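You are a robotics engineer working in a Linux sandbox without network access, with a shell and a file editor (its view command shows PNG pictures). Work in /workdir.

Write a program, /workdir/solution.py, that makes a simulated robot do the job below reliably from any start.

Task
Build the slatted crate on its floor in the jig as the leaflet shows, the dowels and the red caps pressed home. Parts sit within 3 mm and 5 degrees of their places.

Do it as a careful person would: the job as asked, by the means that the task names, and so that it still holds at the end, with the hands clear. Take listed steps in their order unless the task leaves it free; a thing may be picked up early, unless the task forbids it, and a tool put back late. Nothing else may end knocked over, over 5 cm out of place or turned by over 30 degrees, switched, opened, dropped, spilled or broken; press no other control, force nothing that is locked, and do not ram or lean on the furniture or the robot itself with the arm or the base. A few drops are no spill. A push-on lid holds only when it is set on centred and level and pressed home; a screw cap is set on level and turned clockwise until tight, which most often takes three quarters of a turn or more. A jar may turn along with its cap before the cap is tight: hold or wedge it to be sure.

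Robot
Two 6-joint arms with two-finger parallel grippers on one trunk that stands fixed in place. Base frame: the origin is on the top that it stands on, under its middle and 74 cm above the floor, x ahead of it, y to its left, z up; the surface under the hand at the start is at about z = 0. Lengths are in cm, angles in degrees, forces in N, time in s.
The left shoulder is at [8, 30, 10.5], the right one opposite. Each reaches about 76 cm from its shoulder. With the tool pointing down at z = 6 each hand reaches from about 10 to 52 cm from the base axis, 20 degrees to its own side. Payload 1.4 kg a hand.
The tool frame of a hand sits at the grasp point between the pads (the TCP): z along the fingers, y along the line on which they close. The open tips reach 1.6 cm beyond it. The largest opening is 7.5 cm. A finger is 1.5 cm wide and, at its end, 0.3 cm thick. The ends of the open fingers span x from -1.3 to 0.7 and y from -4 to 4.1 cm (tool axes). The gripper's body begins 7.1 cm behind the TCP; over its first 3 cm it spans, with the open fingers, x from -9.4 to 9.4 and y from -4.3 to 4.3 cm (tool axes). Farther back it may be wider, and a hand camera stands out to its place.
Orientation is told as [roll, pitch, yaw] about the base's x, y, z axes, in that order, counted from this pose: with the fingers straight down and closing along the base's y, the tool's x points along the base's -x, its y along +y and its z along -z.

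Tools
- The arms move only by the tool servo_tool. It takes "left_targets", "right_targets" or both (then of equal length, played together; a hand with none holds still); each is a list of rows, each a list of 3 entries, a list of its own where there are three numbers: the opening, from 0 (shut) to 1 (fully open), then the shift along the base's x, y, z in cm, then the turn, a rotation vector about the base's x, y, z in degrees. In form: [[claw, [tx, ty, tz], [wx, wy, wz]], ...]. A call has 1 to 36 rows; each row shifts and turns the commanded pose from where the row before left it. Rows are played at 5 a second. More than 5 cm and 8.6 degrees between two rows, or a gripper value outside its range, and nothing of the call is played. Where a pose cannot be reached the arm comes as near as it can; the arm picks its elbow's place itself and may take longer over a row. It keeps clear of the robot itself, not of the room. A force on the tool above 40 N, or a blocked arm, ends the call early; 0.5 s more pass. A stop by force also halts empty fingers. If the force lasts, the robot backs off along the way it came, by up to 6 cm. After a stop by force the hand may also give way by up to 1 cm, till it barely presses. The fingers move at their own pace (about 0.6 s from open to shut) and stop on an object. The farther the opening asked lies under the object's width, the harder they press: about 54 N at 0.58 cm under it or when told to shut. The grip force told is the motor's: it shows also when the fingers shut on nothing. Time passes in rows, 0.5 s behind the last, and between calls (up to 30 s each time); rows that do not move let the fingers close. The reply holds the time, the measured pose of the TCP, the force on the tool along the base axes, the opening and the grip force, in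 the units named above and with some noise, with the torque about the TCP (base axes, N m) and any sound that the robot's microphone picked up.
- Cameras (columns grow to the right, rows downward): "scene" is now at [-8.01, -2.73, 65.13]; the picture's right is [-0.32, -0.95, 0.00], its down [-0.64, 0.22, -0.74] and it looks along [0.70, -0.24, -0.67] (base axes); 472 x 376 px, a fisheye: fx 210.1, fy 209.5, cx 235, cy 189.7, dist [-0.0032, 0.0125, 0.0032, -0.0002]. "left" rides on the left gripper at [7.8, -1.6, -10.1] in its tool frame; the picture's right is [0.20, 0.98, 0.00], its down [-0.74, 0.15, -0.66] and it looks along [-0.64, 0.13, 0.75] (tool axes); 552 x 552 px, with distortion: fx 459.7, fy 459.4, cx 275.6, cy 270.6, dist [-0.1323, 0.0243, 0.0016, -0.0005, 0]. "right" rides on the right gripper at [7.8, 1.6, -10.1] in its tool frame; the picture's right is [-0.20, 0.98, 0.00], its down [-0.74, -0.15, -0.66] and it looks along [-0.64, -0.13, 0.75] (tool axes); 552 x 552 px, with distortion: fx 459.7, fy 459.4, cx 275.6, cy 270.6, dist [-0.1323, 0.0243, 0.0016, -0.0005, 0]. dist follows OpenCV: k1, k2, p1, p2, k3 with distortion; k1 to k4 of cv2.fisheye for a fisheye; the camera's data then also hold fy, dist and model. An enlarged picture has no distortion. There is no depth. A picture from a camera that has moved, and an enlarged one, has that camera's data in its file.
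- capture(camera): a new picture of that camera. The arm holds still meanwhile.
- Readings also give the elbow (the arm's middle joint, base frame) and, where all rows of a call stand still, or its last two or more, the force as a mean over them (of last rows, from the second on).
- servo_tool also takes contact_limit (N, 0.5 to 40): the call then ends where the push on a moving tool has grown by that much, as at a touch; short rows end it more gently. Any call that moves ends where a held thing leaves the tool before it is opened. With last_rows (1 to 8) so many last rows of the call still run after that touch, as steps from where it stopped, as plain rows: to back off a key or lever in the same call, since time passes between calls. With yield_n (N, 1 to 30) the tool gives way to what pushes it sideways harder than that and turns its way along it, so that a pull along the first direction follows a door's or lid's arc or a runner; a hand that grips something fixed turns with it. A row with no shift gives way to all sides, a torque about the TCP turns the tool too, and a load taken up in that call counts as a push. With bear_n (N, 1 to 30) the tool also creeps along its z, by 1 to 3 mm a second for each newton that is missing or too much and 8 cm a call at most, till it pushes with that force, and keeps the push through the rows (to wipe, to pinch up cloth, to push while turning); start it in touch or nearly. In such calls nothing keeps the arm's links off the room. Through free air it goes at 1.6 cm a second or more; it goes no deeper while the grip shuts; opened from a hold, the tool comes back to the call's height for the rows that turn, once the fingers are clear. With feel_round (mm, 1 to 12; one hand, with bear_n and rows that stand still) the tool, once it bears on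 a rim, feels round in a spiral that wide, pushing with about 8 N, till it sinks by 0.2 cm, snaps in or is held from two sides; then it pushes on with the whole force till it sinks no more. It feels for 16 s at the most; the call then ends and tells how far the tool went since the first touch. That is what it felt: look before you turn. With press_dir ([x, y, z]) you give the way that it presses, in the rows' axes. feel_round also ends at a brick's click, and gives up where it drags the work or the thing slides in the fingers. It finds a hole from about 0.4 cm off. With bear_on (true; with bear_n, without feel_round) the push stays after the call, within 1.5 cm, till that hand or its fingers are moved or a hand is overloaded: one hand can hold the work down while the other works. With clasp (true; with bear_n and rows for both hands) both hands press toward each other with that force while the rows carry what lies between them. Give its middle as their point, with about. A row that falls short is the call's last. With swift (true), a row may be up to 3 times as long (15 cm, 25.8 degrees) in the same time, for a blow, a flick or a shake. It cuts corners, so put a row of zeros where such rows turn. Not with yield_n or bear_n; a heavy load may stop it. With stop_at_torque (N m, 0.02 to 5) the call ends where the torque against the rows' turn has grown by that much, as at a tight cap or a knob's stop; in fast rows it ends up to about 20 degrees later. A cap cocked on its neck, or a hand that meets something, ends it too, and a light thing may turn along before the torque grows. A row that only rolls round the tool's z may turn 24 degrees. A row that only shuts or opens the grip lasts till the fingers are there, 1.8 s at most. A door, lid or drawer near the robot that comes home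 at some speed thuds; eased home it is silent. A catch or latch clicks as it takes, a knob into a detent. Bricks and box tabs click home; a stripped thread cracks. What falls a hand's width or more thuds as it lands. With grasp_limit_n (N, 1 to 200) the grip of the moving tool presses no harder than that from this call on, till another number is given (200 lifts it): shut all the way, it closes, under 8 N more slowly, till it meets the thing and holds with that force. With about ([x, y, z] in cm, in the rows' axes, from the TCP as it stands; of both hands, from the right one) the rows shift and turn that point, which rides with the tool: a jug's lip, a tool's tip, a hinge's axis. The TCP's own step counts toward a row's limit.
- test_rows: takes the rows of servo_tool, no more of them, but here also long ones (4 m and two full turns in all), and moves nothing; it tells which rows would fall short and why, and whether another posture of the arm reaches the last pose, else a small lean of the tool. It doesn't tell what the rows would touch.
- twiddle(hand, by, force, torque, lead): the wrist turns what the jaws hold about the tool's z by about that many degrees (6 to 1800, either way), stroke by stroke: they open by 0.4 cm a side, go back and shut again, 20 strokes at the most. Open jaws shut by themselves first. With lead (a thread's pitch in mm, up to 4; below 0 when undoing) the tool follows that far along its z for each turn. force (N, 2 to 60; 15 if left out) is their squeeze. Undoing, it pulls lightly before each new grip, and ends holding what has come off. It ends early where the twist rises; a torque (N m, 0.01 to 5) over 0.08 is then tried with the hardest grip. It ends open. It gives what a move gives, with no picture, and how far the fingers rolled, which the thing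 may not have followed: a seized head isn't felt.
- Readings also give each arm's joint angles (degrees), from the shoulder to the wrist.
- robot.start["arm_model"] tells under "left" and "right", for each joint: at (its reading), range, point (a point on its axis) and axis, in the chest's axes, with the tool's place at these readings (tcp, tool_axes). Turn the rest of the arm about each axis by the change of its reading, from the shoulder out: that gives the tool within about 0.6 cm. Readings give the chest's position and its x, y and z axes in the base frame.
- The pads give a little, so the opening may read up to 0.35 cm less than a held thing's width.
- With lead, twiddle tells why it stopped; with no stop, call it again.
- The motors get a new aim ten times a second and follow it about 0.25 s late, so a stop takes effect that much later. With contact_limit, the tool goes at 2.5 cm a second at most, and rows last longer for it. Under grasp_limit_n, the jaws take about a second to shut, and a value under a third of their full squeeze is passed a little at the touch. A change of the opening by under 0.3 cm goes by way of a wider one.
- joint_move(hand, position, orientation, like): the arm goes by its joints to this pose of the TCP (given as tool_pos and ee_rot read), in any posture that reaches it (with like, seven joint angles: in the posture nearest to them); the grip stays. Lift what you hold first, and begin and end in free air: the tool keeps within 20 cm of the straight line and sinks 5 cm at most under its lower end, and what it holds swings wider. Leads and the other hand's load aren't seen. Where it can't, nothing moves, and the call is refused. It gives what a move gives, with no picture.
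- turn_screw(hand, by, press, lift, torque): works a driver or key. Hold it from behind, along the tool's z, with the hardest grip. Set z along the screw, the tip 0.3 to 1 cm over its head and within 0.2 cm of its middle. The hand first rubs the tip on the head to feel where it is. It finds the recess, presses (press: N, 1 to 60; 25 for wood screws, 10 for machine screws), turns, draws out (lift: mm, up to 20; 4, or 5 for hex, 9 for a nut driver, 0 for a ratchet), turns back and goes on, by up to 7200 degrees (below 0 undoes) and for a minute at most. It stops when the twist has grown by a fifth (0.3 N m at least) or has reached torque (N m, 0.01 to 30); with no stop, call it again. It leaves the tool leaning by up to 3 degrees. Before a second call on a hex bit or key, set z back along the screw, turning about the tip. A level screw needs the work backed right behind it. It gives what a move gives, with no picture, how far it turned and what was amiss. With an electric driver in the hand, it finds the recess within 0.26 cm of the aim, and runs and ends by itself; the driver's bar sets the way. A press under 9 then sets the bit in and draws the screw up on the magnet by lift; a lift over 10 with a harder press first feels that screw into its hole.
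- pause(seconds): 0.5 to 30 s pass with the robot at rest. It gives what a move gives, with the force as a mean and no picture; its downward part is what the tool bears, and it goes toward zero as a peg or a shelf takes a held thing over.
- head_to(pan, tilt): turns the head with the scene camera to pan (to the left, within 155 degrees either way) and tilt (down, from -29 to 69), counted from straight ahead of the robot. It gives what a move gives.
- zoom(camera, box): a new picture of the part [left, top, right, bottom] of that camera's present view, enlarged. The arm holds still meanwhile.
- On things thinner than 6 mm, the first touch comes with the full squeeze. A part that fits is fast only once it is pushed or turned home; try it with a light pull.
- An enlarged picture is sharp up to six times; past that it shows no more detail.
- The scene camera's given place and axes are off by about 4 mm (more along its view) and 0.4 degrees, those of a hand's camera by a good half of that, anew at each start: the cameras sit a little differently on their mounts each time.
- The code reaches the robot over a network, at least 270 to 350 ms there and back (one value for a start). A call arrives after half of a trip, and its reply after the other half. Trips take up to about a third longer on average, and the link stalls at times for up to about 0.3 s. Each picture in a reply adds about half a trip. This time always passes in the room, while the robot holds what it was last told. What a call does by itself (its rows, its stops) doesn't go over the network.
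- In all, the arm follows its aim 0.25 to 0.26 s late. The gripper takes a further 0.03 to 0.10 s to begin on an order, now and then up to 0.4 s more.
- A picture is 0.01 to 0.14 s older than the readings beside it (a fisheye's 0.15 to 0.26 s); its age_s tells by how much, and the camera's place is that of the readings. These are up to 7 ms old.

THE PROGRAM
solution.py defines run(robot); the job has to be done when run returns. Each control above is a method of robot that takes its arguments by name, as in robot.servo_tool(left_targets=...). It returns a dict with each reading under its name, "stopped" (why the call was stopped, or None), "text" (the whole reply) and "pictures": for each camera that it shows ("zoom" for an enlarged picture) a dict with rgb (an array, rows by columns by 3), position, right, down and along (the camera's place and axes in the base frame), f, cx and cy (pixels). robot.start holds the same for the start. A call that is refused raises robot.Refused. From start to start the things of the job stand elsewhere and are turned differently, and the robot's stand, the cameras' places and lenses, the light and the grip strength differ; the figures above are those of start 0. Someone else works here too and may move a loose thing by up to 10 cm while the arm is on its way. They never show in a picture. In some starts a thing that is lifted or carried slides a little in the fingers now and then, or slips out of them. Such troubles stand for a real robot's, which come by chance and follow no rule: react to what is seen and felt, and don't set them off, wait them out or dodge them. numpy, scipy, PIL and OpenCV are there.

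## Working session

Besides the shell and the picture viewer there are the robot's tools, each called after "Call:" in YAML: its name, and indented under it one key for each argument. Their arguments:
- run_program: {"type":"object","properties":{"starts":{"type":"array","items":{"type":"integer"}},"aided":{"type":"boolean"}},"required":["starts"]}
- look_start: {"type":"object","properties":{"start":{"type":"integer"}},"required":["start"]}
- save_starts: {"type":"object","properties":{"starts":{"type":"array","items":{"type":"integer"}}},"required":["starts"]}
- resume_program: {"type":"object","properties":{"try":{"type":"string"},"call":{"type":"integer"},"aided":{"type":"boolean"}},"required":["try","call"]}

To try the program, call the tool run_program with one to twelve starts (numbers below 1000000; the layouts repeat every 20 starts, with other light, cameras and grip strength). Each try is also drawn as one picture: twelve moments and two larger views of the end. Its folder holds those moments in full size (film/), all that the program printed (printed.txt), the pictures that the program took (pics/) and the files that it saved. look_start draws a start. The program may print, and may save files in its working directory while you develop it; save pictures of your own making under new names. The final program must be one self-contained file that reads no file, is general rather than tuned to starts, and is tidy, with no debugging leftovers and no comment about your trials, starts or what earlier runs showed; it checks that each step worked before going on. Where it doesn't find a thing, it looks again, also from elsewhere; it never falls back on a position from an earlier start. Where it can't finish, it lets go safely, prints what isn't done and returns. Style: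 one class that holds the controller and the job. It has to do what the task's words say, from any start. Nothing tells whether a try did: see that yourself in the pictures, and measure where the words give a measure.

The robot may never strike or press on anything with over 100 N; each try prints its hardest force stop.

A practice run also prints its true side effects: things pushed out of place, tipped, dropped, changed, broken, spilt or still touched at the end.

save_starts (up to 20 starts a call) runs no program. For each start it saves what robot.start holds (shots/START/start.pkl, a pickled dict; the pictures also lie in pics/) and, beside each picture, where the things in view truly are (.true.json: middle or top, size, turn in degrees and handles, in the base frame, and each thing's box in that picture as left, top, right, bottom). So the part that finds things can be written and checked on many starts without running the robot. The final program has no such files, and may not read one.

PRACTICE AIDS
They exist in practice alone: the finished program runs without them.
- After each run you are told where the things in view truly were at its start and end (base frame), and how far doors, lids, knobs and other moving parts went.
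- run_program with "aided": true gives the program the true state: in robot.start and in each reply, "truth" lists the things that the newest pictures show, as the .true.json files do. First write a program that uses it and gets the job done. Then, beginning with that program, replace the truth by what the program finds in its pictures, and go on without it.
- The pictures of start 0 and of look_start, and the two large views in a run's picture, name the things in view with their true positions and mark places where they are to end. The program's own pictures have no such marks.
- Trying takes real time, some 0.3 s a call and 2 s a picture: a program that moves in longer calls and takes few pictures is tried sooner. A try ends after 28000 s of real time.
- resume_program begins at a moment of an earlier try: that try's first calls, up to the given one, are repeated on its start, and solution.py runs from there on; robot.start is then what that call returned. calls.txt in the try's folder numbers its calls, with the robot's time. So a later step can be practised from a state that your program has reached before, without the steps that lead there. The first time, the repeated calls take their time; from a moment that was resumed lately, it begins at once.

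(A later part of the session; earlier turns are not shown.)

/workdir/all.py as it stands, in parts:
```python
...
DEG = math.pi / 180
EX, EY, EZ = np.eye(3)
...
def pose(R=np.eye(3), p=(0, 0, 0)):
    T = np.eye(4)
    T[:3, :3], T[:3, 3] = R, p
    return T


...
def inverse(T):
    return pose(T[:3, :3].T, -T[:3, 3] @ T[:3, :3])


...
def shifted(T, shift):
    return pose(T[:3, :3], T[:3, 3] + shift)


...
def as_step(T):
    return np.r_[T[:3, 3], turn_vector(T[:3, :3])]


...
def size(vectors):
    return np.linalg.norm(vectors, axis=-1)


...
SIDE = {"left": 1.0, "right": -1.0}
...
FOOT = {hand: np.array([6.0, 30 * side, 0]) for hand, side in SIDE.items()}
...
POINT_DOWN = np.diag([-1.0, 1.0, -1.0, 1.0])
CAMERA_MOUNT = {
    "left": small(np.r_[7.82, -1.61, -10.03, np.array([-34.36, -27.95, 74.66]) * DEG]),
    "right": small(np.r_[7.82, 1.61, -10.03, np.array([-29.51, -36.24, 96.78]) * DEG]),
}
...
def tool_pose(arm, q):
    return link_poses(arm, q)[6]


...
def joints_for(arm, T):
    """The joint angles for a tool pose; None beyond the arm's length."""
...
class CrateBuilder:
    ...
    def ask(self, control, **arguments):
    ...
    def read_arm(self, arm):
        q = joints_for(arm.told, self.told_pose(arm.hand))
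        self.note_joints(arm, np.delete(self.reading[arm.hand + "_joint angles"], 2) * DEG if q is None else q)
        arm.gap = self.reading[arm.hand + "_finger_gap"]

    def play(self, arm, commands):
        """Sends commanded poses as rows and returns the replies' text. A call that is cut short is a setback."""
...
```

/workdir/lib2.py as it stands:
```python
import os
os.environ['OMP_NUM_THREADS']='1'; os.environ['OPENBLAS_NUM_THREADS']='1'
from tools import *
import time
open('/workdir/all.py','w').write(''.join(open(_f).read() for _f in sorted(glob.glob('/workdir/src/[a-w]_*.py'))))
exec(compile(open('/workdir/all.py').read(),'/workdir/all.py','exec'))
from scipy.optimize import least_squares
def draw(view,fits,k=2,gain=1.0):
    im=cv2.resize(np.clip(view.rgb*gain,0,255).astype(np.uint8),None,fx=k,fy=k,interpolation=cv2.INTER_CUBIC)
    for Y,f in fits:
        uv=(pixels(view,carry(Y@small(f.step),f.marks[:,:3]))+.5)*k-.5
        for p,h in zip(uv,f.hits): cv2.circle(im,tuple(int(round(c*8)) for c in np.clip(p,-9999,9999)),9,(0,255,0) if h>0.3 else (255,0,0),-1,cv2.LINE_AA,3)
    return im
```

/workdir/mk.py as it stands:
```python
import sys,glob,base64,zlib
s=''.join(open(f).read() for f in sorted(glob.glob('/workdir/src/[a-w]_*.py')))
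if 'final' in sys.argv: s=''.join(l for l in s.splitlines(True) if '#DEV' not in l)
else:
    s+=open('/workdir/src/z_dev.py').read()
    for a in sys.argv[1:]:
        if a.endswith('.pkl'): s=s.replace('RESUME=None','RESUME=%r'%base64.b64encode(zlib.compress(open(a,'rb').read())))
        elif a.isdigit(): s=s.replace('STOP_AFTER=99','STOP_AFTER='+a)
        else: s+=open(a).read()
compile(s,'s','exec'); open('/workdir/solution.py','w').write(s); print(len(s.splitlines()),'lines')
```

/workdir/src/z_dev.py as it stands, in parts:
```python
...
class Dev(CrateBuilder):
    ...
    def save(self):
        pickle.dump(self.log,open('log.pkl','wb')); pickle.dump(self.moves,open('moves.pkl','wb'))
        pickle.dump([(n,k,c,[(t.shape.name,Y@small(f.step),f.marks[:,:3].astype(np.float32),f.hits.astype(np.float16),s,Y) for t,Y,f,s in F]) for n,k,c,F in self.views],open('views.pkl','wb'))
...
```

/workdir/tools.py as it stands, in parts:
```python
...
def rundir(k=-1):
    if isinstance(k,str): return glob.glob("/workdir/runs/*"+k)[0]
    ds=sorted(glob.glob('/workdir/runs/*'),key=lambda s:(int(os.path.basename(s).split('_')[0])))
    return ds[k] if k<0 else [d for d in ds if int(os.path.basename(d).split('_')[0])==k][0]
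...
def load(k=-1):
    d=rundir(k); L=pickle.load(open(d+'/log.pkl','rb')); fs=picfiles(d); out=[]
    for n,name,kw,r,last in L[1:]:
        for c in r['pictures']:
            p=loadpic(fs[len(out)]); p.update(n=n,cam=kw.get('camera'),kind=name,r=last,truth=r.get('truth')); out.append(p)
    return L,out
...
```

```bash
cd /workdir && awk '$1>=255 && $1<=330' runs/013_start0/log.txt | cut -c1-250 | head -50; cat > mv.py <<'E'
import pickle,sys,numpy as np
from tools import *
M=pickle.load(open(rundir(sys.argv[1])+'/moves.pkl','rb'))
a,b=int(sys.argv[2]),int(sys.argv[3]); D=np.degrees; last={}
for i,(h,n,learn,moved,sense,aim,cmd,q) in enumerate(M):
    if a<=i-len(M)<b and h in last:
        print(i,h[0],n,int(learn),' '.join(f"{D(c-c0):5.2f}>{D(x-x0):5.2f}({D(x-am):5.2f})" for c,c0,x,x0,am in zip(cmd,last[h][0],q,last[h][1],aim)))
    last[h]=cmd,q
E
python mv.py 013_start2 -32 0
```

```text
255 stand_dowel right
258     v 258 r d19:47 f0:65 h1:67 s2:47 s3:76 h4:76 g6:75 l8:76 d16:61 | d16[0,-1,0] d17[-1,-2,0] d18[-1,-1,0] d19[-1,-1,-1]
259     v 259 l f0:66 h1:65 h4:75 s10:66 c11:78 c15:74 d16:36X34 d17:67 d18:78 d19:72 s20:78 | d16[0,-1,0] d17[-1,-2,0] d18[-1,-1,0] d19[-2,-2,0]
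260     v 260 s f0:75 h1:63 s2:77 h4:81 c5:84 s10:87 c11:80 d19:72 s20:85 | d16[0,-1,0] d17[-1,-2,0] d18[-1,-1,0] d19[-2,-2,0]
264     v 264 r d19:54 f0:62 h1:64 s2:50 s3:77 h4:73 g6:75 l8:75 d16:58 | d16[0,-1,0] d17[-1,-2,0] d18[-1,-1,0] d19[-2,-1,0]
265     v 265 l f0:64 h1:66 h4:75 s10:67 c11:78 c15:74 d16:9X34 d17:66 d18:79 d19:73 s20:76 | d16[0,-1,0] d17[-1,-2,0] d18[-1,-1,0] d19[-2,-2,0]
266     v 266 s f0:71 h1:58 s2:77 h4:78 c5:84 s10:85 c11:80 d19:73 s20:84 | d16[0,-1,0] d17[-1,-2,0] d18[-1,-1,0] d19[-2,-1,0]
266   line_up [-0.5  0.3 -0.4]
267   lower 0.8 [-1.5 -0.7  4.2] [-0.1, 0.2, 19.2]
269     v 269 r d19:48 f0:63 h1:66 s2:49 s3:76 h4:75 g6:76 l8:75 d16:58 | d16[0,-1,0] d17[-1,-1,0] d18[-1,-1,0] d19[-1,-1,0]
270     v 270 l f0:65 h1:66 h4:75 s10:62 c11:79 c15:72 d16:7X34 d17:69 d18:79 d19:70 s20:74 | d16[0,-1,0] d17[-1,-2,0] d18[-1,-1,0] d19[-1,-1,0]
271     v 271 s f0:74 h1:63 s2:78 h4:79 c5:84 s10:87 c11:81 d19:72 s20:86 | d16[0,-1,0] d17[-1,-2,0] d18[-1,-1,0] d19[-1,-1,0]
277     v 277 r d19:56 f0:64 h1:66 s2:52 s3:77 h4:75 g6:74 l8:75 d16:58 | d16[0,-1,0] d17[-1,-2,0] d18[-1,-1,0] d19[-1,-1,0]
278     v 278 l f0:62 h1:65 h4:75 s10:65 c11:80 c15:74 d16:4X34 d17:69 d18:80 d19:72 s20:75 | d16[0,-1,0] d17[-1,-2,0] d18[-1,-1,0] d19[-1,-1,1]
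279     v 279 s f0:71 h1:58 s2:77 h4:77 c5:84 s10:86 c11:81 d19:74 s20:85 | d16[0,-1,0] d17[-1,-1,0] d18[-1,-1,0] d19[-1,-1,0]
279   line_up [-0.9 -0.6 -0.3]
283     v 283 r d19:55 f0:62 h1:67 s2:49 s3:77 h4:75 g6:77 l8:76 d16:56 | d16[0,-1,0] d17[-1,-1,0] d18[-1,-1,0] d19[-2,-1,1]
284     v 284 l f0:64 h1:67 h4:75 s10:68 c11:79 c15:75 d16:2X34 d17:69 d18:80 d19:73 s20:78 | d16[0,-1,0] d17[-1,-1,0] d18[-1,-1,0] d19[-2,-1,1]
285     v 285 s f0:71 h1:58 s2:77 h4:77 c5:84 s10:87 c11:81 d19:72 s20:85 | d16[0,-1,0] d17[-1,-1,0] d18[-1,-1,0] d19[-2,-1,1]
285   line_up [-0.5  0.  -1.1]
291     v 291 r d19:55 f0:63 h1:66 s2:49 h4:76 g6:75 l8:76 d16:57 | d16[0,-1,0] d17[-1,-1,0] d18[-1,-1,0] d19[-2,-1,0]
292     v 292 l f0:64 h1:67 h4:76 s10:68 c11:77 c15:78 d16:3X34 d17:70 d18:80 d19:69 s20:76 | d16[0,-1,0] d17[-1,-1,0] d18[-1,-1,0] d19[-2,-1,0]
293     v 293 s f0:71 h1:58 s2:77 h4:79 c5:84 s10:87 c11:82 d19:73 s20:85 | d16[0,-1,0] d17[-1,-1,0] d18[-1,-1,0] d19[-2,-1,0]
293   line_up [-0.6  0.2  0.4]
294   lower 0.8 [-1.3 -0.6  3.4] [0.2, 1.6, 17.3]
296     v 296 r d19:53 f0:64 h1:66 s2:48 s3:76 h4:76 g6:76 l8:77 d16:58 | d16[0,0,0] d17[-1,-1,0] d18[-1,-1,0] d19[-2,-1,0]
297     v 297 l f0:67 h1:66 h4:74 s10:60 c11:78 c15:78 d16:3X34 d17:69 d18:80 d19:70 s20:77 | d16[0,0,0] d17[-1,-1,0] d18[-1,-1,0] d19[-1,-1,0]
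298     v 298 s f0:73 h1:63 s2:78 h4:80 c5:84 s10:88 c11:82 d19:75 s20:86 | d16[0,0,0] d17[-1,-1,0] d18[-1,-1,0] d19[-1,-1,0]
304     v 304 r d19:52 f0:64 h1:66 s2:53 h4:75 g6:76 l8:76 d16:60 | d16[0,0,0] d17[-1,-1,0] d18[-1,-1,0] d19[-1,-1,0]
305     v 305 l f0:65 h1:67 h4:73 s10:67 c11:78 c15:78 d16:4X34 d17:69 d18:80 d19:67 s20:76 | d16[0,0,0] d17[-1,-1,0] d18[-1,-1,0] d19[-1,-1,0]
306     v 306 s f0:73 h1:60 s2:77 h4:80 c5:84 s10:87 c11:82 d19:70 s20:85 | d16[0,0,0] d17[-1,-1,0] d18[-1,-1,0] d19[-1,-1,0]
306   line_up [1.3 1.1 1.4]
312     v 312 r d19:54 f0:64 h1:68 s2:47 h4:76 g6:75 l8:77 d16:60 | d16[0,0,0] d17[-1,-1,0] d18[-1,-1,0] d19[-1,-1,0]
313     v 313 l f0:66 h1:67 h4:75 s10:64 c11:78 c15:78 d16:3X34 d17:70 d18:80 d19:72 s20:77 | d16[0,0,0] d17[-1,-1,0] d18[-1,-1,0] d19[-1,-1,1]
314     v 314 s f0:71 h1:59 s2:77 h4:78 c5:84 s10:87 c11:82 d19:74 s20:85 | d16[0,0,0] d17[-1,-1,0] d18[-1,-1,0] d19[-1,-1,1]
314   line_up [-0.   0.1 -0.3]
315   lower 0.8 [ 0.1 -0.  -0.1] [0.1, 0.1, 5.3]
316     v 316 r d19:44 f0:60 h1:65 s2:44 h4:72 g6:74 l8:75 d16:59 | d16[0,0,0] d17[-1,-1,0] d18[-1,-1,0] d19[-1,-1,0]
317   lower 0.6188800041122422 [0.1 0.  1.8] [0.5, -0.6, 9.2]
318   press 8 False [ 0.2 -0.3 -0.8] [-2.6, -0.5, 9.6] [-0.2 -0.1  0.1 -0.1 -0.1 -0.1]
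319   press 13 False [-0.2 -0.1 -1.4] [1.2, 0.8, 14.3] [-0. -0.  0.  0. -0. -0.]
320   press 17 False [-0.  -0.6 -3. ] [-0.1, 0.0, 17.7] [-0.2  0.1 -0.1  0.1 -0.1 -0.1]
321    ! ['heard: snap']
321   press 21 True [-0.3 -0.7 -6.1] [-0.4, 0.6, 13.3] [-0.2 -0.1  0.1  0.  -0.1 -0.1]
323     v 323 r d19:41 f0:60 h1:71 s2:45 h4:73 g6:76 l8:74 d16:57 | d16[0,-1,0] d17[-1,-1,0] d18[-1,-1,0] d19[-1,-1,0]
324     v 324 l f0:59 h1:66 h4:74 s10:63 c11:79 c15:77 d16:3X34 d17:71 d18:79 d19:71 s20:76 | d16[0,-1,0] d17[-1,-1,0] d18[-1,-1,0] d19[-1,-1,0]
325     v 325 s f0:70 h1:60 s2:78 h4:64 c5:84 s10:87 c11:81 d19:65 s20:84 | d16[0,-1,0] d17[-1,-1,0] d18[-1,-1,0] d19[-1,-1,0]
330     v 330 r f0:67 h1:68 s2:75 s3:76 h4:77 c5:82 g6:75 l8:72 d16:55 d19:49 | d16[0,0,0] d17[-1,-1,0] d18[-1,-1,0] d19[-1,-1,0]
330 Traceback (most recent call last):
113 r 4 0  0.00> 0.16( 0.22)  1.07>-0.25(-0.53)  1.55> 1.27(-0.33) -1.90>-1.73( 0.25)  0.00> 0.33( 0.31)  0.00> 0.16( 0.22)
114 r 3 0  0.00>-0.19(-0.17) -1.31>-0.37(-0.29) -2.47>-1.66( 0.08)  3.60> 1.93( 0.04)  0.00> 0.00(-0.01)  0.00> 0.01( 0.04)
115 r 1 1  0.00> 0.11( 0.17)  0.74> 0.51( 0.19)  1.07> 0.50(-0.09) -1.96>-0.50( 0.03) -1.12>-0.29( 0.12) -0.00> 0.00(-0.06)
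116 r 1 1  0.00> 0.05( 0.02) -0.77>-0.22( 0.03)  0.06> 0.06(-0.03) -0.00>-0.34(-0.31) -0.07>-0.19(-0.08) -0.00> 0.05(-0.01)
117 r 1 1  0.00>-0.18(-0.17)  0.00> 0.00( 0.03) -0.00>-0.00(-0.04)  1.52> 0.31(-0.06)  0.00>-0.31(-0.40)  0.00>-0.08(-0.09)
118 r 1 1  0.00> 0.17( 0.19)  0.00>-0.09(-0.06) -0.00> 0.02(-0.01)  0.00> 0.35( 0.29)  1.29> 0.62( 0.01)  0.00> 0.07(-0.00)
119 r 1 1  0.00> 0.02( 0.03)  0.66> 0.42( 0.30)  0.00>-0.06(-0.08) -1.53>-0.26( 0.08)  0.00> 0.11( 0.11) -0.00> 0.02(-0.00)
120 r 1 1  0.00>-0.02( 0.08) -0.50>-0.25(-0.06) -0.05> 0.19( 0.18) -0.00>-0.34(-0.33)  0.00> 0.09( 0.25)  0.00>-0.02(-0.02)
121 r 1 1  0.00> 0.17( 0.16)  0.51>-0.05(-0.17) -0.49>-0.01( 0.18)  1.65> 0.26(-0.12) -1.19>-0.30( 0.07)  0.00>-0.03(-0.06)
122 r 1 1 -0.31>-0.24( 0.12)  0.10>-0.01(-0.18) -0.11>-0.01( 0.18)  0.08> 0.22( 0.09)  0.00>-0.19(-0.12)  0.00> 0.06( 0.01)
123 r 1 1 -0.06>-0.18(-0.06)  0.11> 0.36( 0.18) -0.11>-0.39(-0.22) -1.70>-0.47(-0.32)  1.23> 0.20(-0.13) -0.00> 0.02( 0.01)
124 r 1 1  0.51> 0.44( 0.17) -0.69>-0.45(-0.21)  0.60> 0.30( 0.08)  1.65> 0.35(-0.03)  0.08> 0.39( 0.26) -0.00>-0.06(-0.04)
125 r 1 1 -0.47>-0.43(-0.04)  0.54> 0.08(-0.15) -0.46>-0.23(-0.16)  0.00> 0.36( 0.36) -1.37>-0.48( 0.00)  0.00> 0.07( 0.03)
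126 r 1 1  0.41> 0.25(-0.01)  0.09> 0.14(-0.01)  0.42>-0.01(-0.17) -1.48>-0.23( 0.19)  0.00>-0.21(-0.21) -0.00>-0.05(-0.03)
127 r 1 1  0.00>-0.24(-0.25) -0.00> 0.05( 0.04)  0.10> 0.26( 0.09) -0.11>-0.41(-0.22)  1.20> 0.09(-0.33)  0.00>-0.04(-0.05)
128 r 1 1  0.00> 0.23( 0.20)  0.00>-0.03( 0.01) -0.43>-0.02( 0.07)  1.58> 0.25(-0.03)  0.20> 0.41( 0.08)  0.00> 0.03(-0.01)
129 r 1 1  0.00>-0.05(-0.06)  0.00>-0.01( 0.00) -0.04> 0.01( 0.09)  0.00> 0.10( 0.07)  0.00> 0.01( 0.09) -0.00> 0.05( 0.03)
130 r 1 1 -0.47>-0.48(-0.25) -0.48> 0.03( 0.02) -0.00>-0.27(-0.13) -1.37>-0.05(-0.00)  0.00>-0.02( 0.11)  0.00>-0.08(-0.05)
131 r 1 1  0.39> 0.40(-0.06)  0.00>-0.13(-0.14)  0.36> 0.28( 0.15)  0.00>-0.26(-0.28)  0.00> 0.12( 0.16) -0.00> 0.10( 0.06)
132 r 1 1  0.04>-0.03(-0.09)  0.55> 0.07(-0.10) -0.47>-0.05( 0.10)  1.46> 0.38( 0.07) -1.35>-0.60(-0.25) -0.00>-0.03( 0.01)
133 r 1 1  0.05> 0.16( 0.07)  0.06> 0.20( 0.09) -0.06>-0.57(-0.47) -1.46> 0.07( 0.19)  1.35> 0.49( 0.03)  0.00>-0.04(-0.03)
134 r 1 1 -0.43>-0.49(-0.20) -0.63>-0.23(-0.07)  0.44> 0.23(-0.24) -0.11>-0.21(-0.02)  0.00> 0.10( 0.13)  0.00> 0.01(-0.00)
135 r 1 1  0.32> 0.45( 0.10) -0.00>-0.31(-0.44)  0.09> 0.54( 0.35)  0.00>-0.33(-0.39) -1.23>-0.19( 0.18) -0.00> 0.05( 0.05)
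136 r 1 1 -0.33>-0.47(-0.16)  0.61> 0.52( 0.04) -0.42>-0.68(-0.32)  1.57> 0.86( 0.42) -0.11>-0.41(-0.22)  0.00>-0.07(-0.05)
137 r 1 1  0.28> 0.14(-0.24) -0.00> 0.06( 0.10)  0.26> 0.11(-0.22) -1.52>-0.37( 0.10)  1.29> 0.29(-0.15) -0.00>-0.06(-0.09)
138 r 1 1  0.06> 0.21(-0.04) -0.53>-0.25(-0.08)  0.13> 0.25( 0.03) -0.06>-0.21(-0.11)  0.09> 0.42( 0.27) -0.00> 0.11( 0.04)
139 r 1 1 -0.00>-0.26(-0.30)  0.51> 0.07(-0.08)  0.00> 0.23( 0.26)  1.36> 0.01(-0.15) -1.24>-0.61(-0.13) -0.00>-0.06(-0.06)
140 r 1 1  0.03> 0.03(-0.27)  0.23> 0.38( 0.12) -0.33>-0.26( 0.11)  0.00> 0.27( 0.06)  1.07> 0.21(-0.11)  0.00> 0.03( 0.01)
141 r 1 1  0.06> 0.10(-0.17) -0.51>-0.32(-0.13) -0.07> 0.04( 0.15)  0.00> 0.08( 0.12)  0.07> 0.10(-0.02) -0.00>-0.00(-0.01)
142 r 1 1  0.06> 0.16(-0.02)  0.44> 0.10(-0.11) -0.09> 0.17( 0.32) -1.22>-0.57(-0.39)  0.00> 0.11( 0.09)  0.00> 0.06( 0.04)
143 r 1 1  0.00> 0.06( 0.04)  0.06> 0.02(-0.09) -0.16>-0.01( 0.32)  1.39>-0.11(-0.55) -1.07>-0.31(-0.01) -0.00>-0.04(-0.02)
144 r 1 1  0.00> 0.10( 0.14)  0.05> 0.21( 0.12) -0.16>-0.20( 0.12)  0.22> 0.39(-0.16)  0.00> 0.00(-0.00) -0.00>-0.00(-0.01)
```

```bash
cd /workdir && cat > c23.py <<'E'
from lib2 import *
from tools import *
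L=pickle.load(open('runs/013_start2/log.pkl','rb'))
told={h:Record(hand=h,parent=Record(T=pose(p=FOOT[h]))) for h in SIDE}
for n,name,kw,r,_ in L[262:282]:
    if 'left_tool_pos' in r:
        T=pose(Rotation.from_euler('xyz',r['right_ee_rot'],degrees=True).as_matrix(),r['right_tool_pos'])@POINT_DOWN
        print(n,r['left_tool_pos'],r['left_ee_rot'],r['left_joint angles'],'|',r['right_tool_pos'],r['right_ee_rot'],np.delete(r['right_joint angles'],2),joints_for(told['right'],T)/DEG)
    elif name=='capture':
        h=kw['camera']; p=r['pictures'][h]; T=pose(np.array([p['right'],p['down'],p['along']]).T,p['position'])@inverse(CAMERA_MOUNT[h])
        print(n,h,T[:3,3],Rotation.from_matrix((T@POINT_DOWN)[:3,:3]).as_euler('xyz',degrees=True),joints_for(told[h],T)/DEG)
print(p)
E
python c23.py
```

```text
262 [34.92, 10.78, 16.73] [9.9, -40.0, -119.9] [21.1, 9.6, 0.0, 87.4, 77.4, 49.3, -93.1] | [28.87, -9.49, 11.24] [2.6, -12.0, 41.0] [ 40.5   6.1 100.2  61.7  87.3  -0.5] [ 40.49   6.16 100.12  61.74  87.29  -0.5 ]
263 [34.92, 10.77, 16.73] [9.9, -40.0, -119.9] [21.1, 9.6, 0.0, 87.4, 77.4, 49.3, -93.1] | [28.67, -9.43, 11.27] [2.9, -11.8, 41.2] [ 40.7   6.1 100.1  62.   87.   -0.5] [ 40.66   6.11 100.11  62.01  86.99  -0.53]
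264 [34.92, 10.77, 16.73] [9.9, -40.0, -119.9] [21.1, 9.6, 0.0, 87.4, 77.4, 49.3, -93.1] | [28.65, -9.54, 11.28] [3.1, -11.6, 40.9] [ 40.4   6.1 100.   62.3  86.8  -0.5] [ 40.41   6.1  100.11  62.22  86.8   -0.48]
265 [34.91, 10.77, 16.73] [9.9, -40.0, -119.9] [21.1, 9.6, 0.0, 87.4, 77.4, 49.3, -93.1] | [29.04, -9.41, 11.28] [2.9, -12.1, 40.7] [40.2  6.5 99.6 61.8 87.  -0.5] [40.23  6.45 99.71 61.76 87.   -0.46]
266 [34.92, 10.77, 16.73] [9.9, -40.0, -119.9] [21.1, 9.6, 0.0, 87.4, 77.4, 49.3, -93.1] | [28.74, -9.51, 11.36] [2.5, -11.9, 41.2] [ 40.7   6.  100.1  62.   87.4  -0.5] [ 40.67   6.   100.02  62.1   87.39  -0.52]
267 right [28.73 -9.53 11.3 ] [  2.57 -11.71  41.1 ] [ 40.62   6.12 100.02  62.16  87.33  -0.47]
268 left [34.94 10.8  16.74] [   9.83  -40.11 -119.88] [ 20.96   9.73  87.34  77.61  49.19 -93.35]
270 [34.92, 10.77, 16.74] [9.9, -40.1, -119.9] [21.1, 9.6, 0.0, 87.4, 77.4, 49.3, -93.1] | [28.76, -9.6, 11.43] [3.0, -11.7, 40.7] [40.3  6.1 99.7 62.5 86.9 -0.5] [40.25  6.08 99.78 62.46 86.91 -0.44]
271 [34.92, 10.77, 16.74] [9.9, -40.1, -119.9] [21.1, 9.6, 0.0, 87.4, 77.4, 49.2, -93.1] | [28.71, -9.39, 11.37] [3.2, -11.8, 41.0] [40.5  6.2 99.8 62.2 86.7 -0.4] [40.5   6.22 99.77 62.24 86.7  -0.49]
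272 [34.92, 10.77, 16.74] [9.9, -40.1, -119.9] [21.1, 9.6, 0.0, 87.4, 77.4, 49.2, -93.1] | [28.86, -9.47, 11.23] [3.1, -11.9, 40.8] [ 40.3   6.2 100.   61.8  86.8  -0.5] [ 40.26   6.27 100.04  61.83  86.79  -0.53]
273 [34.92, 10.77, 16.74] [9.9, -40.1, -119.9] [21.1, 9.6, 0.0, 87.4, 77.4, 49.2, -93.1] | [28.78, -9.53, 11.25] [2.7, -11.7, 41.0] [ 40.5   6.2 100.   62.1  87.2  -0.5] [ 40.49   6.23 100.01  62.08  87.2   -0.5 ]
274 [34.92, 10.77, 16.74] [9.9, -40.1, -119.9] [21.1, 9.6, 0.0, 87.4, 77.4, 49.2, -93.1] | [28.76, -9.58, 11.25] [2.7, -11.6, 40.9] [ 40.4   6.2 100.   62.2  87.2  -0.5] [ 40.44   6.22 100.03  62.18  87.21  -0.45]
275 right [28.78 -9.57 11.23] [  2.78 -11.49  40.9 ] [40.39  6.36 99.91 62.27 87.12 -0.5 ]
276 left [34.93 10.79 16.75] [   9.86  -40.12 -119.92] [ 20.97   9.72  87.33  77.61  49.17 -93.35]
278 [34.92, 10.76, 16.74] [9.9, -40.1, -119.9] [21.1, 9.6, 0.0, 87.4, 77.4, 49.2, -93.1] | [29.04, -9.68, 11.36] [2.7, -11.9, 40.5] [40.   6.2 99.8 62.1 87.2 -0.5] [39.96  6.24 99.75 62.13 87.19 -0.53]
279 [34.92, 10.76, 16.74] [9.9, -40.1, -119.9] [21.1, 9.6, 0.0, 87.4, 77.4, 49.2, -93.1] | [28.9, -9.55, 11.3] [2.6, -12.0, 40.8] [ 40.4   6.1 100.1  61.8  87.3  -0.4] [ 40.37   6.11 100.04  61.87  87.31  -0.43]
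280 [34.92, 10.76, 16.74] [9.9, -40.1, -119.9] [21.1, 9.6, 0.0, 87.4, 77.4, 49.2, -93.1] | [28.69, -9.52, 11.29] [3.2, -11.6, 40.8] [ 40.3   6.2 100.   62.2  86.7  -0.5] [40.34  6.19 99.99 62.25 86.71 -0.45]
281 [34.92, 10.76, 16.74] [10.0, -40.1, -119.9] [21.1, 9.6, 0.0, 87.4, 77.4, 49.2, -93.1] | [28.9, -9.42, 11.44] [2.7, -11.9, 41.0] [40.5  6.4 99.5 62.3 87.2 -0.5] [40.5   6.38 99.41 62.32 87.2  -0.49]
{'position': array([38.14, 22.99, 19.06]), 'right': array([ 0.97, -0.25, -0.  ]), 'down': array([-0.03, -0.13,  0.99]), 'along': array([-0.25, -0.96, -0.14]), 'f': 459.7, 'cx': 275.6, 'cy': 270.6, 'fy': 459.4, 'dist': array([-0.13,  0.02,  0.  , -0.  ,  0.  ]), 'model': 'radial', 'age_s': 0.016}
```

```bash
cd /workdir && cat > c23.py <<'E'
from lib2 import *
from tools import *
told={h:Record(hand=h,parent=Record(T=pose(p=FOOT[h]))) for h in SIDE}
def tp(r,h): return pose(Rotation.from_euler('xyz',r[h+'_ee_rot'],degrees=True).as_matrix(),r[h+'_tool_pos'])@POINT_DOWN
if __name__=='__main__':
  for s in (0,2,6):
    L=pickle.load(open(f'runs/013_start{s}/log.pkl','rb')); last=L[0][3]; M={'left':[],'right':[]}
    for n,name,kw,r,_ in L:
        if name=='servo_tool':
            h=list(kw)[0][:-8]; rows=kw[h+'_targets']
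            if max(size(np.r_[x[1],x[2]]) for x in rows)<1e-6 and s==0: print(n,rows[0][0].__round__(2),(joints_for(told[h],tp(r,h))-joints_for(told[h],tp(last,h)))/DEG)
        if 'left_tool_pos' in r: last=r
        for h in SIDE:
            if h in r['pictures']:
                p=r['pictures'][h]; M[h].append(as_step(inverse(CAMERA_MOUNT[h])@inverse(tp(last,h))@pose(np.array([p['right'],p['down'],p['along']]).T,p['position']))*[10,10,10,57.3,57.3,57.3])
    for h in M: print(s,h,M[h][0],np.median(M[h],0),np.std(M[h],0))
  print(p['position'].tolist(),p['right'].tolist())
E
python c23.py; cat dev.py | head -40; cat lib2.py
```

```text
88 0.0 [ 0.11  0.01 -0.58  0.57  0.03  0.11]
134 0.27 [ 0.11  0.05 -0.11  0.06  0.    0.01]
135 0.61 [0. 0. 0. 0. 0. 0.]
143 0.0 [-0.1  -0.01  0.06  0.27 -0.05 -0.01]
190 0.27 [-0.05 -0.01  0.05  0.45 -0.05 -0.04]
191 0.61 [ 0.04  0.04 -0.12  0.1   0.11  0.04]
201 0.0 [-0.07  0.05 -0.01 -0.24 -0.11 -0.07]
241 0.27 [-0.14  0.13  0.16  0.02 -0.34 -0.23]
242 0.61 [ 0.04 -0.01 -0.04  0.04  0.11  0.04]
253 0.0 [ 0.06 -0.05  0.03  0.    0.19 -0.04]
327 0.27 [-0.21 -0.13  0.22 -0.03 -0.26 -0.31]
328 0.61 [-0.07  0.03 -0.01  0.01 -0.23 -0.17]
0 left [-0.47  0.23 -0.21 -0.01  0.01  0.11] [-0.02 -0.03  0.06  0.05 -0.05  0.01] [0.44 0.18 0.2  0.05 0.11 0.14]
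0 right [-0.3  -0.48  0.27  0.07 -0.    0.09] [-0.39 -0.4  -0.18  0.02  0.03  0.09] [0.35 0.33 0.4  0.1  0.09 0.09]
2 left [-0.31  0.27  0.26  0.13 -0.02  0.07] [ 0.14  0.08 -0.35 -0.05 -0.04 -0.06] [0.48 0.25 0.33 0.11 0.15 0.1 ]
2 right [ 0.29  0.64  0.47  0.15 -0.07 -0.01] [ 0.04  0.02  0.24  0.08 -0.05  0.03] [0.44 0.3  0.4  0.12 0.09 0.09]
6 left [-0.45 -0.17  0.1  -0.07 -0.1   0.1 ] [-0.39 -0.05 -0.21 -0.02 -0.07  0.11] [0.32 0.27 0.39 0.09 0.1  0.12]
6 right [-0.1  -0.38 -0.21 -0.05  0.01  0.11] [ 0.18 -0.23 -0.15  0.   -0.06  0.03] [0.43 0.32 0.51 0.12 0.13 0.13]
[22.46, 1.92, 22.16] [-0.7143, 0.6977, 0.0544]

class Dev:
    def __init__(self,robot):
        self.robot=robot; self.r=robot.start; self.log=[]; self.n=0
        self.cmd={h:read_pose(self.r,h) for h in SIDE}
        self.claw={h:(1.0 if self.r[h+'_gripper_force']<3 else 0.0) for h in SIDE}
        self.out=open('log.txt','w')
        self.log.append((0,'start',{},self.strip(self.r),self.strip(self.r)))
    def strip(self,r):
        r=dict(r); r['pictures']={c:{k:v for k,v in p.items() if k!='rgb'} for c,p in r.get('pictures',{}).items()}; return r
    def say(self,*a):
        with np.printoptions(precision=2,suppress=True,linewidth=200):
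            print(self.n,*a,file=self.out); self.out.flush()
    def call(self,name,**kw):
        r=getattr(self.robot,name)(**kw); self.n+=1
        if 'left_tool_pos' in r: self.r=r
        self.log.append((self.n,name,kw,self.strip(r),self.strip(self.r)))
        extra=[l for l in r['text'].split('\n') if not l.startswith(('left_','right_','time_s','chest','head pan','left joints allow','right joints allow','taken')) and 'times; it has' not in l]
        if extra: self.say('   !',extra)
        return r
    def save(self): pickle.dump(self.log,open('log.pkl','wb'))
    def at(self,h): return read_pose(self.r,h)
    def play(self,h,path,**kw):
        rows=[];T=self.cmd[h]
        for U in path:
            rows.append([float(self.claw[h]),(U[:3,3]-T[:3,3]).tolist(),np.degrees(rotvec(U[:3,:3]@T[:3,:3].T)).tolist()]); T=U
        for i in range(0,len(rows),36):
            r=self.call('servo_tool',**{h+'_targets':rows[i:i+36]},**kw)
            if r['stopped'] or 'bear_n' in kw:
                self.cmd[h]=self.at(h); return r
        self.cmd[h]=T
        return r
    def line(self,h,U,step=3.0,turn=6.0,hold=0,**kw):
        T=self.cmd[h]; d=U[:3,3]-T[:3,3]; w=rotvec(U[:3,:3]@T[:3,:3].T)
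        n=int(max(1,np.ceil(np.linalg.norm(d)/step),np.ceil(np.degrees(np.linalg.norm(w))/turn)))
        return self.play(h,[pose(rot(w*k/n)@T[:3,:3],T[:3,3]+d*k/n) for k in range(1,n+1)]+[U]*hold,**kw)
    def shift(self,h,d,w=(0,0,0),**kw):
        T=self.cmd[h]; return self.line(h,pose(rot(np.radians(w))@T[:3,:3],T[:3,3]+d),**kw)
    def swing(self,h,U):
        a,b=ik(h,self.cmd[h]),ik(h,U); assert margin(b)>0,(np.degrees(b) if b is not None else None)
import os
os.environ['OMP_NUM_THREADS']='1'; os.environ['OPENBLAS_NUM_THREADS']='1'
from tools import *
import time
open('/workdir/all.py','w').write(''.join(open(_f).read() for _f in sorted(glob.glob('/workdir/src/[a-w]_*.py'))))
exec(compile(open('/workdir/all.py').read(),'/workdir/all.py','exec'))
from scipy.optimize import least_squares
def draw(view,fits,k=2,gain=1.0):
    im=cv2.resize(np.clip(view.rgb*gain,0,255).astype(np.uint8),None,fx=k,fy=k,interpolation=cv2.INTER_CUBIC)
    for Y,f in fits:
        uv=(pixels(view,carry(Y@small(f.step),f.marks[:,:3]))+.5)*k-.5
        for p,h in zip(uv,f.hits): cv2.circle(im,tuple(int(round(c*8)) for c in np.clip(p,-9999,9999)),9,(0,255,0) if h>0.3 else (255,0,0),-1,cv2.LINE_AA,3)
    return im
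```

```bash
cd /workdir && cat > e10.py <<'E'

def run(robot):
    d=Dev(robot); a=d.arms['right']; l=d.arms['left']
    q0=np.array([20,8,96,62,88,0.])*DEG; c=q0.copy()
    d.play(a,[tool_pose(a.told,q) for q in np.linspace(a.q,q0,12)])
    def show(tag):
        d.read_arm(a)
        with np.printoptions(precision=2,suppress=True): print(tag,d.reading['time_s'],(c-q0)/DEG,(a.q-q0)/DEG,d.reading['right_tool_pos'],file=d.out)
    show('arr')
    for k in range(8): d.play(a,[a.command]); show('z1')
    for k in range(4): d.ask('pause',seconds=.5); show('p')
    for k in range(5): d.play(a,[a.command]*5); show('z5')
    for k in range(3): d.play(l,[l.command]); show('left')
    for j,st in ((3,.2),(0,.08)):
        for k in [1]*6+[-1]*8:
            c[j]+=k*st*DEG; d.play(a,[tool_pose(a.told,c)]); show('j')
    d.out.flush(); d.save()
E
python mk.py e10.py
```

```text
2166 lines
```

Call:
run_program:
  starts: [2]
  aided: true

```text
start 2: the program ran to its end; ended at 57 s after 49 calls; force stops 0; side effects: none; picture: runs/014_start2/film.png
truly, at the start (base frame, cm): long drilled slat middle [10.3, -2.5, 0.8], turned 98.0 degrees; long drilled slat middle [39.3, 11.9, 0.8], turned -85.0 degrees; short drilled slat middle [16.0, -33.5, 0.8], turned -96.0 degrees; short drilled slat middle [33.8, -46.9, 0.8], turned -89.0 degrees; green slat middle [17.1, -1.0, 0.8], turned -92.0 degrees; green slat middle [44.6, 11.2, 0.8], turned -90.0 degrees; short drilled slat middle [19.6, -48.7, 0.8], turned 8.0 degrees; long drilled slat middle [49.4, 8.5, 0.8], turned -91.0 degrees; long drilled slat middle [29.8, 12.9, 0.8], turned -67.0 degrees; crate handle middle [60.0, -29.2, 2.3], turned 100.0 degrees; crate handle middle [55.2, -53.2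, 2.3], turned -40.0 degrees; corner dowel middle [23.8, -61.0, 6.8], turned -90.0 degrees; corner dowel middle [28.8, -61.0, 6.8], turned -90.0 degrees; corner dowel middle [33.8, -61.0, 6.8], turned -90.0 degrees; dowel cap middle [21.6, -33.3, 1.1], turned 47.0 degrees; dowel cap middle [21.7, -12.2, 1.1], turned 10.0 degrees
truly, at the end (base frame, cm): long drilled slat middle [10.3, -2.5, 0.8], turned 98.0 degrees; long drilled slat middle [39.3, 11.9, 0.8], turned -85.0 degrees; short drilled slat middle [16.0, -33.5, 0.8], turned -96.0 degrees; short drilled slat middle [33.8, -46.9, 0.8], turned -89.0 degrees; green slat middle [17.1, -1.0, 0.8], turned -92.0 degrees; green slat middle [44.6, 11.2, 0.8], turned -90.0 degrees; short drilled slat middle [19.6, -48.7, 0.8], turned 8.0 degrees; long drilled slat middle [49.4, 8.5, 0.8], turned -91.0 degrees; long drilled slat middle [29.8, 12.9, 0.8], turned -67.0 degrees; crate handle middle [60.0, -29.2, 2.3], turned 100.0 degrees; crate handle middle [55.2, -53.2, 2.3], turned -40.0 degrees; corner dowel middle [23.8, -61.0, 6.8], turned -90.0 degrees; dowel cap middle [21.6, -33.3, 1.1], turned 47.0 degrees; dowel cap middle [21.7, -12.2, 1.1], turned 10.0 degrees; crate floor middle [35.3, -20.0, 1.7], turned -90.0 degrees; leaflet middle [63.0, 4.0, 13.3], turned -90.0 degrees
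```

```bash
cd /workdir && cat runs/014_start2/log.txt
```

```text
arr 3.1 [0. 0. 0. 0. 0. 0.] [-0.05  0.36 -0.35  1.08  0.2   0.44] [36.02, -18.51, 12.12]
z1 4.1 [0. 0. 0. 0. 0. 0.] [ 0.01  0.41 -0.42  0.9   0.22  0.5 ] [36.11, -18.44, 12.13]
z1 5.1 [0. 0. 0. 0. 0. 0.] [ 0.01  0.41 -0.42  0.9   0.22  0.5 ] [36.11, -18.44, 12.13]
z1 6.2 [0. 0. 0. 0. 0. 0.] [ 0.01  0.41 -0.42  0.9   0.22  0.5 ] [36.11, -18.44, 12.13]
z1 7.2 [0. 0. 0. 0. 0. 0.] [ 0.02  0.39 -0.4   0.9   0.22  0.51] [36.1, -18.44, 12.13]
z1 8.2 [0. 0. 0. 0. 0. 0.] [ 0.06  0.34 -0.34  0.79  0.21  0.45] [36.11, -18.41, 12.13]
z1 9.2 [0. 0. 0. 0. 0. 0.] [ 0.06  0.34 -0.36  0.81  0.21  0.45] [36.11, -18.41, 12.14]
z1 10.3 [0. 0. 0. 0. 0. 0.] [ 0.06  0.34 -0.36  0.81  0.21  0.45] [36.11, -18.41, 12.14]
z1 11.3 [0. 0. 0. 0. 0. 0.] [ 0.07  0.32 -0.34  0.81  0.21  0.46] [36.1, -18.41, 12.14]
p 12.6 [0. 0. 0. 0. 0. 0.] [ 0.07  0.32 -0.34  0.81  0.21  0.46] [36.1, -18.41, 12.14]
p 13.9 [0. 0. 0. 0. 0. 0.] [ 0.07  0.32 -0.34  0.81  0.21  0.46] [36.1, -18.41, 12.14]
p 15.2 [0. 0. 0. 0. 0. 0.] [ 0.07  0.32 -0.34  0.81  0.21  0.46] [36.1, -18.41, 12.14]
p 16.5 [0. 0. 0. 0. 0. 0.] [ 0.07  0.32 -0.34  0.81  0.21  0.46] [36.1, -18.41, 12.14]
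z5 18.3 [0. 0. 0. 0. 0. 0.] [ 0.07  0.32 -0.36  0.83  0.21  0.46] [36.1, -18.41, 12.15]
z5 20.1 [0. 0. 0. 0. 0. 0.] [ 0.09  0.3  -0.35  0.83  0.21  0.48] [36.09, -18.4, 12.15]
z5 21.9 [0. 0. 0. 0. 0. 0.] [ 0.09  0.3  -0.35  0.83  0.21  0.48] [36.09, -18.4, 12.15]
z5 23.8 [0. 0. 0. 0. 0. 0.] [ 0.09  0.21 -0.26  0.73  0.21  0.48] [36.09, -18.4, 12.16]
z5 25.6 [0. 0. 0. 0. 0. 0.] [ 0.09  0.21 -0.26  0.73  0.21  0.48] [36.09, -18.4, 12.16]
left 26.6 [0. 0. 0. 0. 0. 0.] [ 0.09  0.21 -0.26  0.73  0.21  0.48] [36.09, -18.4, 12.16]
left 27.6 [0. 0. 0. 0. 0. 0.] [ 0.09  0.21 -0.26  0.73  0.21  0.48] [36.09, -18.4, 12.16]
left 28.6 [0. 0. 0. 0. 0. 0.] [ 0.09  0.21 -0.26  0.73  0.21  0.48] [36.09, -18.4, 12.16]
j 29.6 [0.  0.  0.  0.2 0.  0. ] [ 0.04  0.23 -0.17  0.73  0.2   0.43] [36.07, -18.44, 12.11]
j 30.7 [0.  0.  0.  0.4 0.  0. ] [-0.01 -0.09  0.13  0.64  0.19  0.38] [35.98, -18.5, 12.14]
j 31.7 [0.  0.  0.  0.6 0.  0. ] [ 0.1   0.03 -0.11  0.67  0.19  0.39] [36.05, -18.41, 12.19]
j 32.7 [0.  0.  0.  0.8 0.  0. ] [ 0.04 -0.02 -0.05  0.66  0.18  0.33] [36.04, -18.45, 12.19]
j 33.8 [0. 0. 0. 1. 0. 0.] [-0.14  0.06 -0.1   0.74  0.16  0.25] [36.07, -18.55, 12.17]
j 34.8 [0.  0.  0.  1.2 0.  0. ] [-0.04 -0.01  0.04  0.76  0.16  0.26] [35.98, -18.52, 12.14]
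j 35.8 [0. 0. 0. 1. 0. 0.] [-0.09  0.04 -0.02  0.77  0.15  0.21] [36.01, -18.54, 12.14]
j 36.8 [0.  0.  0.  0.8 0.  0. ] [-0.15  0.01 -0.03  0.71  0.14  0.15] [36.05, -18.56, 12.16]
j 37.8 [0.  0.  0.  0.6 0.  0. ] [-0.    0.03 -0.03  0.69  0.24  0.19] [36.04, -18.51, 12.15]
j 38.8 [0.  0.  0.  0.4 0.  0. ] [-0.01  0.05 -0.08  0.72  0.24  0.18] [36.05, -18.51, 12.16]
j 39.9 [0.  0.  0.  0.2 0.  0. ] [-0.08  0.16 -0.28  0.72  0.13  0.11] [36.14, -18.49, 12.2]
j 40.9 [0. 0. 0. 0. 0. 0.] [ 0.01  0.07 -0.06  0.49  0.13  0.11] [36.12, -18.44, 12.15]
j 41.9 [ 0.   0.   0.  -0.2  0.   0. ] [ 0.    0.06 -0.07  0.4   0.15  0.2 ] [36.16, -18.43, 12.16]
j 42.9 [ 0.   0.   0.  -0.4  0.   0. ] [-0.01  0.1  -0.09  0.38  0.15  0.19] [36.18, -18.43, 12.15]
j 43.9 [ 0.08  0.    0.   -0.4   0.    0.  ] [-0.01  0.12 -0.12  0.39  0.14  0.18] [36.19, -18.43, 12.15]
j 44.9 [ 0.16  0.    0.   -0.4   0.    0.  ] [-0.01  0.12 -0.12  0.39  0.14  0.18] [36.19, -18.43, 12.15]
j 45.9 [ 0.24  0.    0.   -0.4   0.    0.  ] [-0.03  0.14 -0.1   0.16  0.12  0.07] [36.28, -18.41, 12.14]
j 46.9 [ 0.32  0.    0.   -0.4   0.    0.  ] [ 0.12  0.05  0.32 -0.07  0.13  0.11] [36.17, -18.36, 12.0]
j 47.9 [ 0.4  0.   0.  -0.4  0.   0. ] [ 0.32  0.12  0.25 -0.08  0.13  0.12] [36.16, -18.24, 11.99]
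j 49.0 [ 0.48  0.    0.   -0.4   0.    0.  ] [ 0.34  0.04  0.36 -0.2   0.13  0.13] [36.16, -18.23, 11.99]
j 50.0 [ 0.4  0.   0.  -0.4  0.   0. ] [ 0.18  0.05  0.29 -0.15  0.14  0.18] [36.2, -18.31, 12.01]
j 51.0 [ 0.32  0.    0.   -0.4   0.    0.  ] [ 0.16  0.16 -0.17 -0.09  0.14  0.16] [36.37, -18.26, 12.17]
j 52.0 [ 0.24  0.    0.   -0.4   0.    0.  ] [ 0.22  0.14 -0.16 -0.09  0.13  0.12] [36.35, -18.23, 12.17]
j 53.1 [ 0.16  0.    0.   -0.4   0.    0.  ] [ 0.22  0.14 -0.16 -0.09  0.13  0.12] [36.35, -18.23, 12.17]
j 54.1 [ 0.08  0.    0.   -0.4   0.    0.  ] [ 0.02  0.07 -0.05 -0.12  0.13  0.11] [36.36, -18.35, 12.16]
j 55.1 [ 0.   0.   0.  -0.4  0.   0. ] [-0.01  0.08 -0.02 -0.06  0.12  0.08] [36.33, -18.38, 12.14]
j 56.1 [-0.08  0.    0.   -0.4   0.    0.  ] [-0.13  0.14 -0.12 -0.02  0.09 -0.02] [36.38, -18.43, 12.15]
j 57.1 [-0.16  0.    0.   -0.4   0.    0.  ] [-0.37  0.14 -0.1  -0.05  0.11  0.03] [36.43, -18.56, 12.14]
```

```bash
cd /workdir && cat > e10.py <<'E'

def run(robot):
    d=Dev(robot); a=d.arms['right']; l=d.arms['left']
    q0=np.array([20,8,96,62,88,0.])*DEG; c=q0.copy(); T0=tool_pose(a.told,q0)
    d.play(a,[tool_pose(a.told,q) for q in np.linspace(a.q,q0,12)])
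    def series(tag,f,n=14):
        Q=[];P=[]
        for k in range(n):
            d.play(a,f(k)); Q.append((a.q-joints_for(a.told,a.command))/DEG); P.append((tool_pose(a.told,a.q)-a.command)[:3,3]*10)
        Q=np.array(Q); P=np.array(P); rms=lambda X:np.sqrt(((X[2:]-X[:-2])**2).mean(0)/2)
        with np.printoptions(precision=2,suppress=True,linewidth=250): print(tag,'noise',rms(Q),rms(P),'even',Q[::2].mean(0),'odd',Q[1::2].mean(0),file=d.out)
    for s in (0.0005,0.003,0.01,0.03,0.1):
        series(f'z{s}',lambda k:[shifted(T0,(k%2)*s*EZ)])
    series('z.1+3 still',lambda k:[shifted(T0,(k%2)*.1*EZ)]*4)
    def ramp(k,D,n,still=0): return [shifted(T0,D*EZ*(t if k%2 else 1-t)) for t in list(np.arange(1,n+1)/n)+[1]*still]
    series('1cm/1',lambda k:ramp(k,1,1))
    series('1cm/4',lambda k:ramp(k,1,4))
    series('1cm/4+3',lambda k:ramp(k,1,4,3))
    series('1cm/12',lambda k:ramp(k,1,12))
    series('1cm/36',lambda k:ramp(k,1,36))
    d.out.flush(); d.save()
E
python mk.py e10.py
```

```text
2170 lines
```

Call:
run_program:
  starts: [2]
  aided: true

```text
start 2: the program ran to its end; ended at 323 s after 155 calls; force stops 0; side effects: none; picture: runs/015_start2/film.png
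truly, at the start (base frame, cm): long drilled slat middle [10.3, -2.5, 0.8], turned 98.0 degrees; long drilled slat middle [39.3, 11.9, 0.8], turned -85.0 degrees; short drilled slat middle [16.0, -33.5, 0.8], turned -96.0 degrees; short drilled slat middle [33.8, -46.9, 0.8], turned -89.0 degrees; green slat middle [17.1, -1.0, 0.8], turned -92.0 degrees; green slat middle [44.6, 11.2, 0.8], turned -90.0 degrees; short drilled slat middle [19.6, -48.7, 0.8], turned 8.0 degrees; long drilled slat middle [49.4, 8.5, 0.8], turned -91.0 degrees; long drilled slat middle [29.8, 12.9, 0.8], turned -67.0 degrees; crate handle middle [60.0, -29.2, 2.3], turned 100.0 degrees; crate handle middle [55.2, -53.2, 2.3], turned -40.0 degrees; corner dowel middle [23.8, -61.0, 6.8], turned -90.0 degrees; corner dowel middle [28.8, -61.0, 6.8], turned -90.0 degrees; corner dowel middle [33.8, -61.0, 6.8], turned -90.0 degrees; dowel cap middle [21.6, -33.3, 1.1], turned 47.0 degrees; dowel cap middle [21.7, -12.2, 1.1], turned 10.0 degrees
truly, at the end (base frame, cm): long drilled slat middle [10.3, -2.5, 0.8], turned 98.0 degrees; long drilled slat middle [39.3, 11.9, 0.8], turned -85.0 degrees; short drilled slat middle [16.0, -33.5, 0.8], turned -96.0 degrees; short drilled slat middle [33.8, -46.9, 0.8], turned -89.0 degrees; green slat middle [17.1, -1.0, 0.8], turned -92.0 degrees; green slat middle [44.6, 11.2, 0.8], turned -90.0 degrees; short drilled slat middle [19.6, -48.7, 0.8], turned 8.0 degrees; long drilled slat middle [49.4, 8.5, 0.8], turned -91.0 degrees; long drilled slat middle [29.8, 12.9, 0.8], turned -67.0 degrees; crate handle middle [60.0, -29.2, 2.3], turned 100.0 degrees; crate handle middle [55.2, -53.2, 2.3], turned -40.0 degrees; corner dowel middle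 [23.8, -61.0, 6.8], turned -90.0 degrees; dowel cap middle [21.6, -33.3, 1.1], turned 47.0 degrees; dowel cap middle [21.7, -12.2, 1.1], turned 10.0 degrees; crate floor middle [35.3, -20.0, 1.7], turned -90.0 degrees; leaflet middle [63.0, 4.0, 13.3], turned -90.0 degrees
```

```bash
cd /workdir && cat runs/015_start2/log.txt
```

```text
z0.0005 noise [0.   0.03 0.03 0.03 0.01 0.03] [0.05 0.03 0.  ] even [ 0.07  0.25 -0.26  0.78  0.3   0.41] odd [ 0.07  0.23 -0.24  0.77  0.29  0.4 ]
z0.003 noise [0.02 0.   0.01 0.01 0.03 0.02] [0.   0.03 0.04] even [ 0.07  0.14 -0.15  0.7   0.27  0.36] odd [ 0.07  0.14 -0.15  0.7   0.27  0.36]
z0.01 noise [0.11 0.04 0.08 0.08 0.02 0.09] [0.23 0.69 0.31] even [-0.04  0.13 -0.13  0.57  0.21  0.15] odd [-0.07  0.11 -0.05  0.49  0.21  0.11]
z0.03 noise [0.05 0.02 0.03 0.03 0.01 0.04] [0.17 0.26 0.12] even [-0.05  0.06 -0.16  0.43  0.22  0.07] odd [-0.03  0.06 -0.1   0.36  0.22  0.08]
z0.1 noise [0.06 0.04 0.1  0.04 0.01 0.03] [0.47 0.27 0.36] even [-0.06  0.1  -0.19  0.45  0.21  0.04] odd [-0.05  0.11 -0.04  0.24  0.21  0.04]
z.1+3 still noise [0.05 0.03 0.07 0.03 0.03 0.03] [0.38 0.27 0.27] even [-0.07  0.1  -0.29  0.41  0.17  0.  ] odd [-0.11  0.1  -0.11  0.19  0.17  0.01]
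1cm/1 noise [0.09 0.06 0.26 0.2  0.01 0.04] [0.62 0.51 0.87] even [-0.12  0.11 -0.35  1.05  0.09 -0.03] odd [-0.12  0.11 -0.02 -0.55  0.1  -0.02]
1cm/4 noise [0.09 0.04 0.14 0.12 0.01 0.03] [0.76 0.36 0.73] even [-0.05  0.13 -0.36  0.85  0.09 -0.02] odd [-0.06  0.11  0.13 -0.46  0.09 -0.05]
1cm/4+3 noise [0.05 0.05 0.19 0.16 0.01 0.03] [0.56 0.25 0.74] even [-0.05  0.14 -0.33  0.74  0.1  -0.01] odd [-0.04  0.09 -0.01 -0.2   0.09 -0.02]
1cm/12 noise [0.1  0.05 0.2  0.11 0.01 0.03] [0.56 0.57 0.74] even [ 0.04  0.13 -0.51  0.88  0.1   0.  ] odd [-0.01  0.14 -0.12 -0.21  0.09 -0.04]
1cm/36 noise [0.07 0.05 0.2  0.13 0.04 0.06] [0.56 0.34 0.81] even [-0.03  0.15 -0.11  0.61  0.02 -0.03] odd [-0.02  0.11 -0.12 -0.17  0.   -0.04]
```

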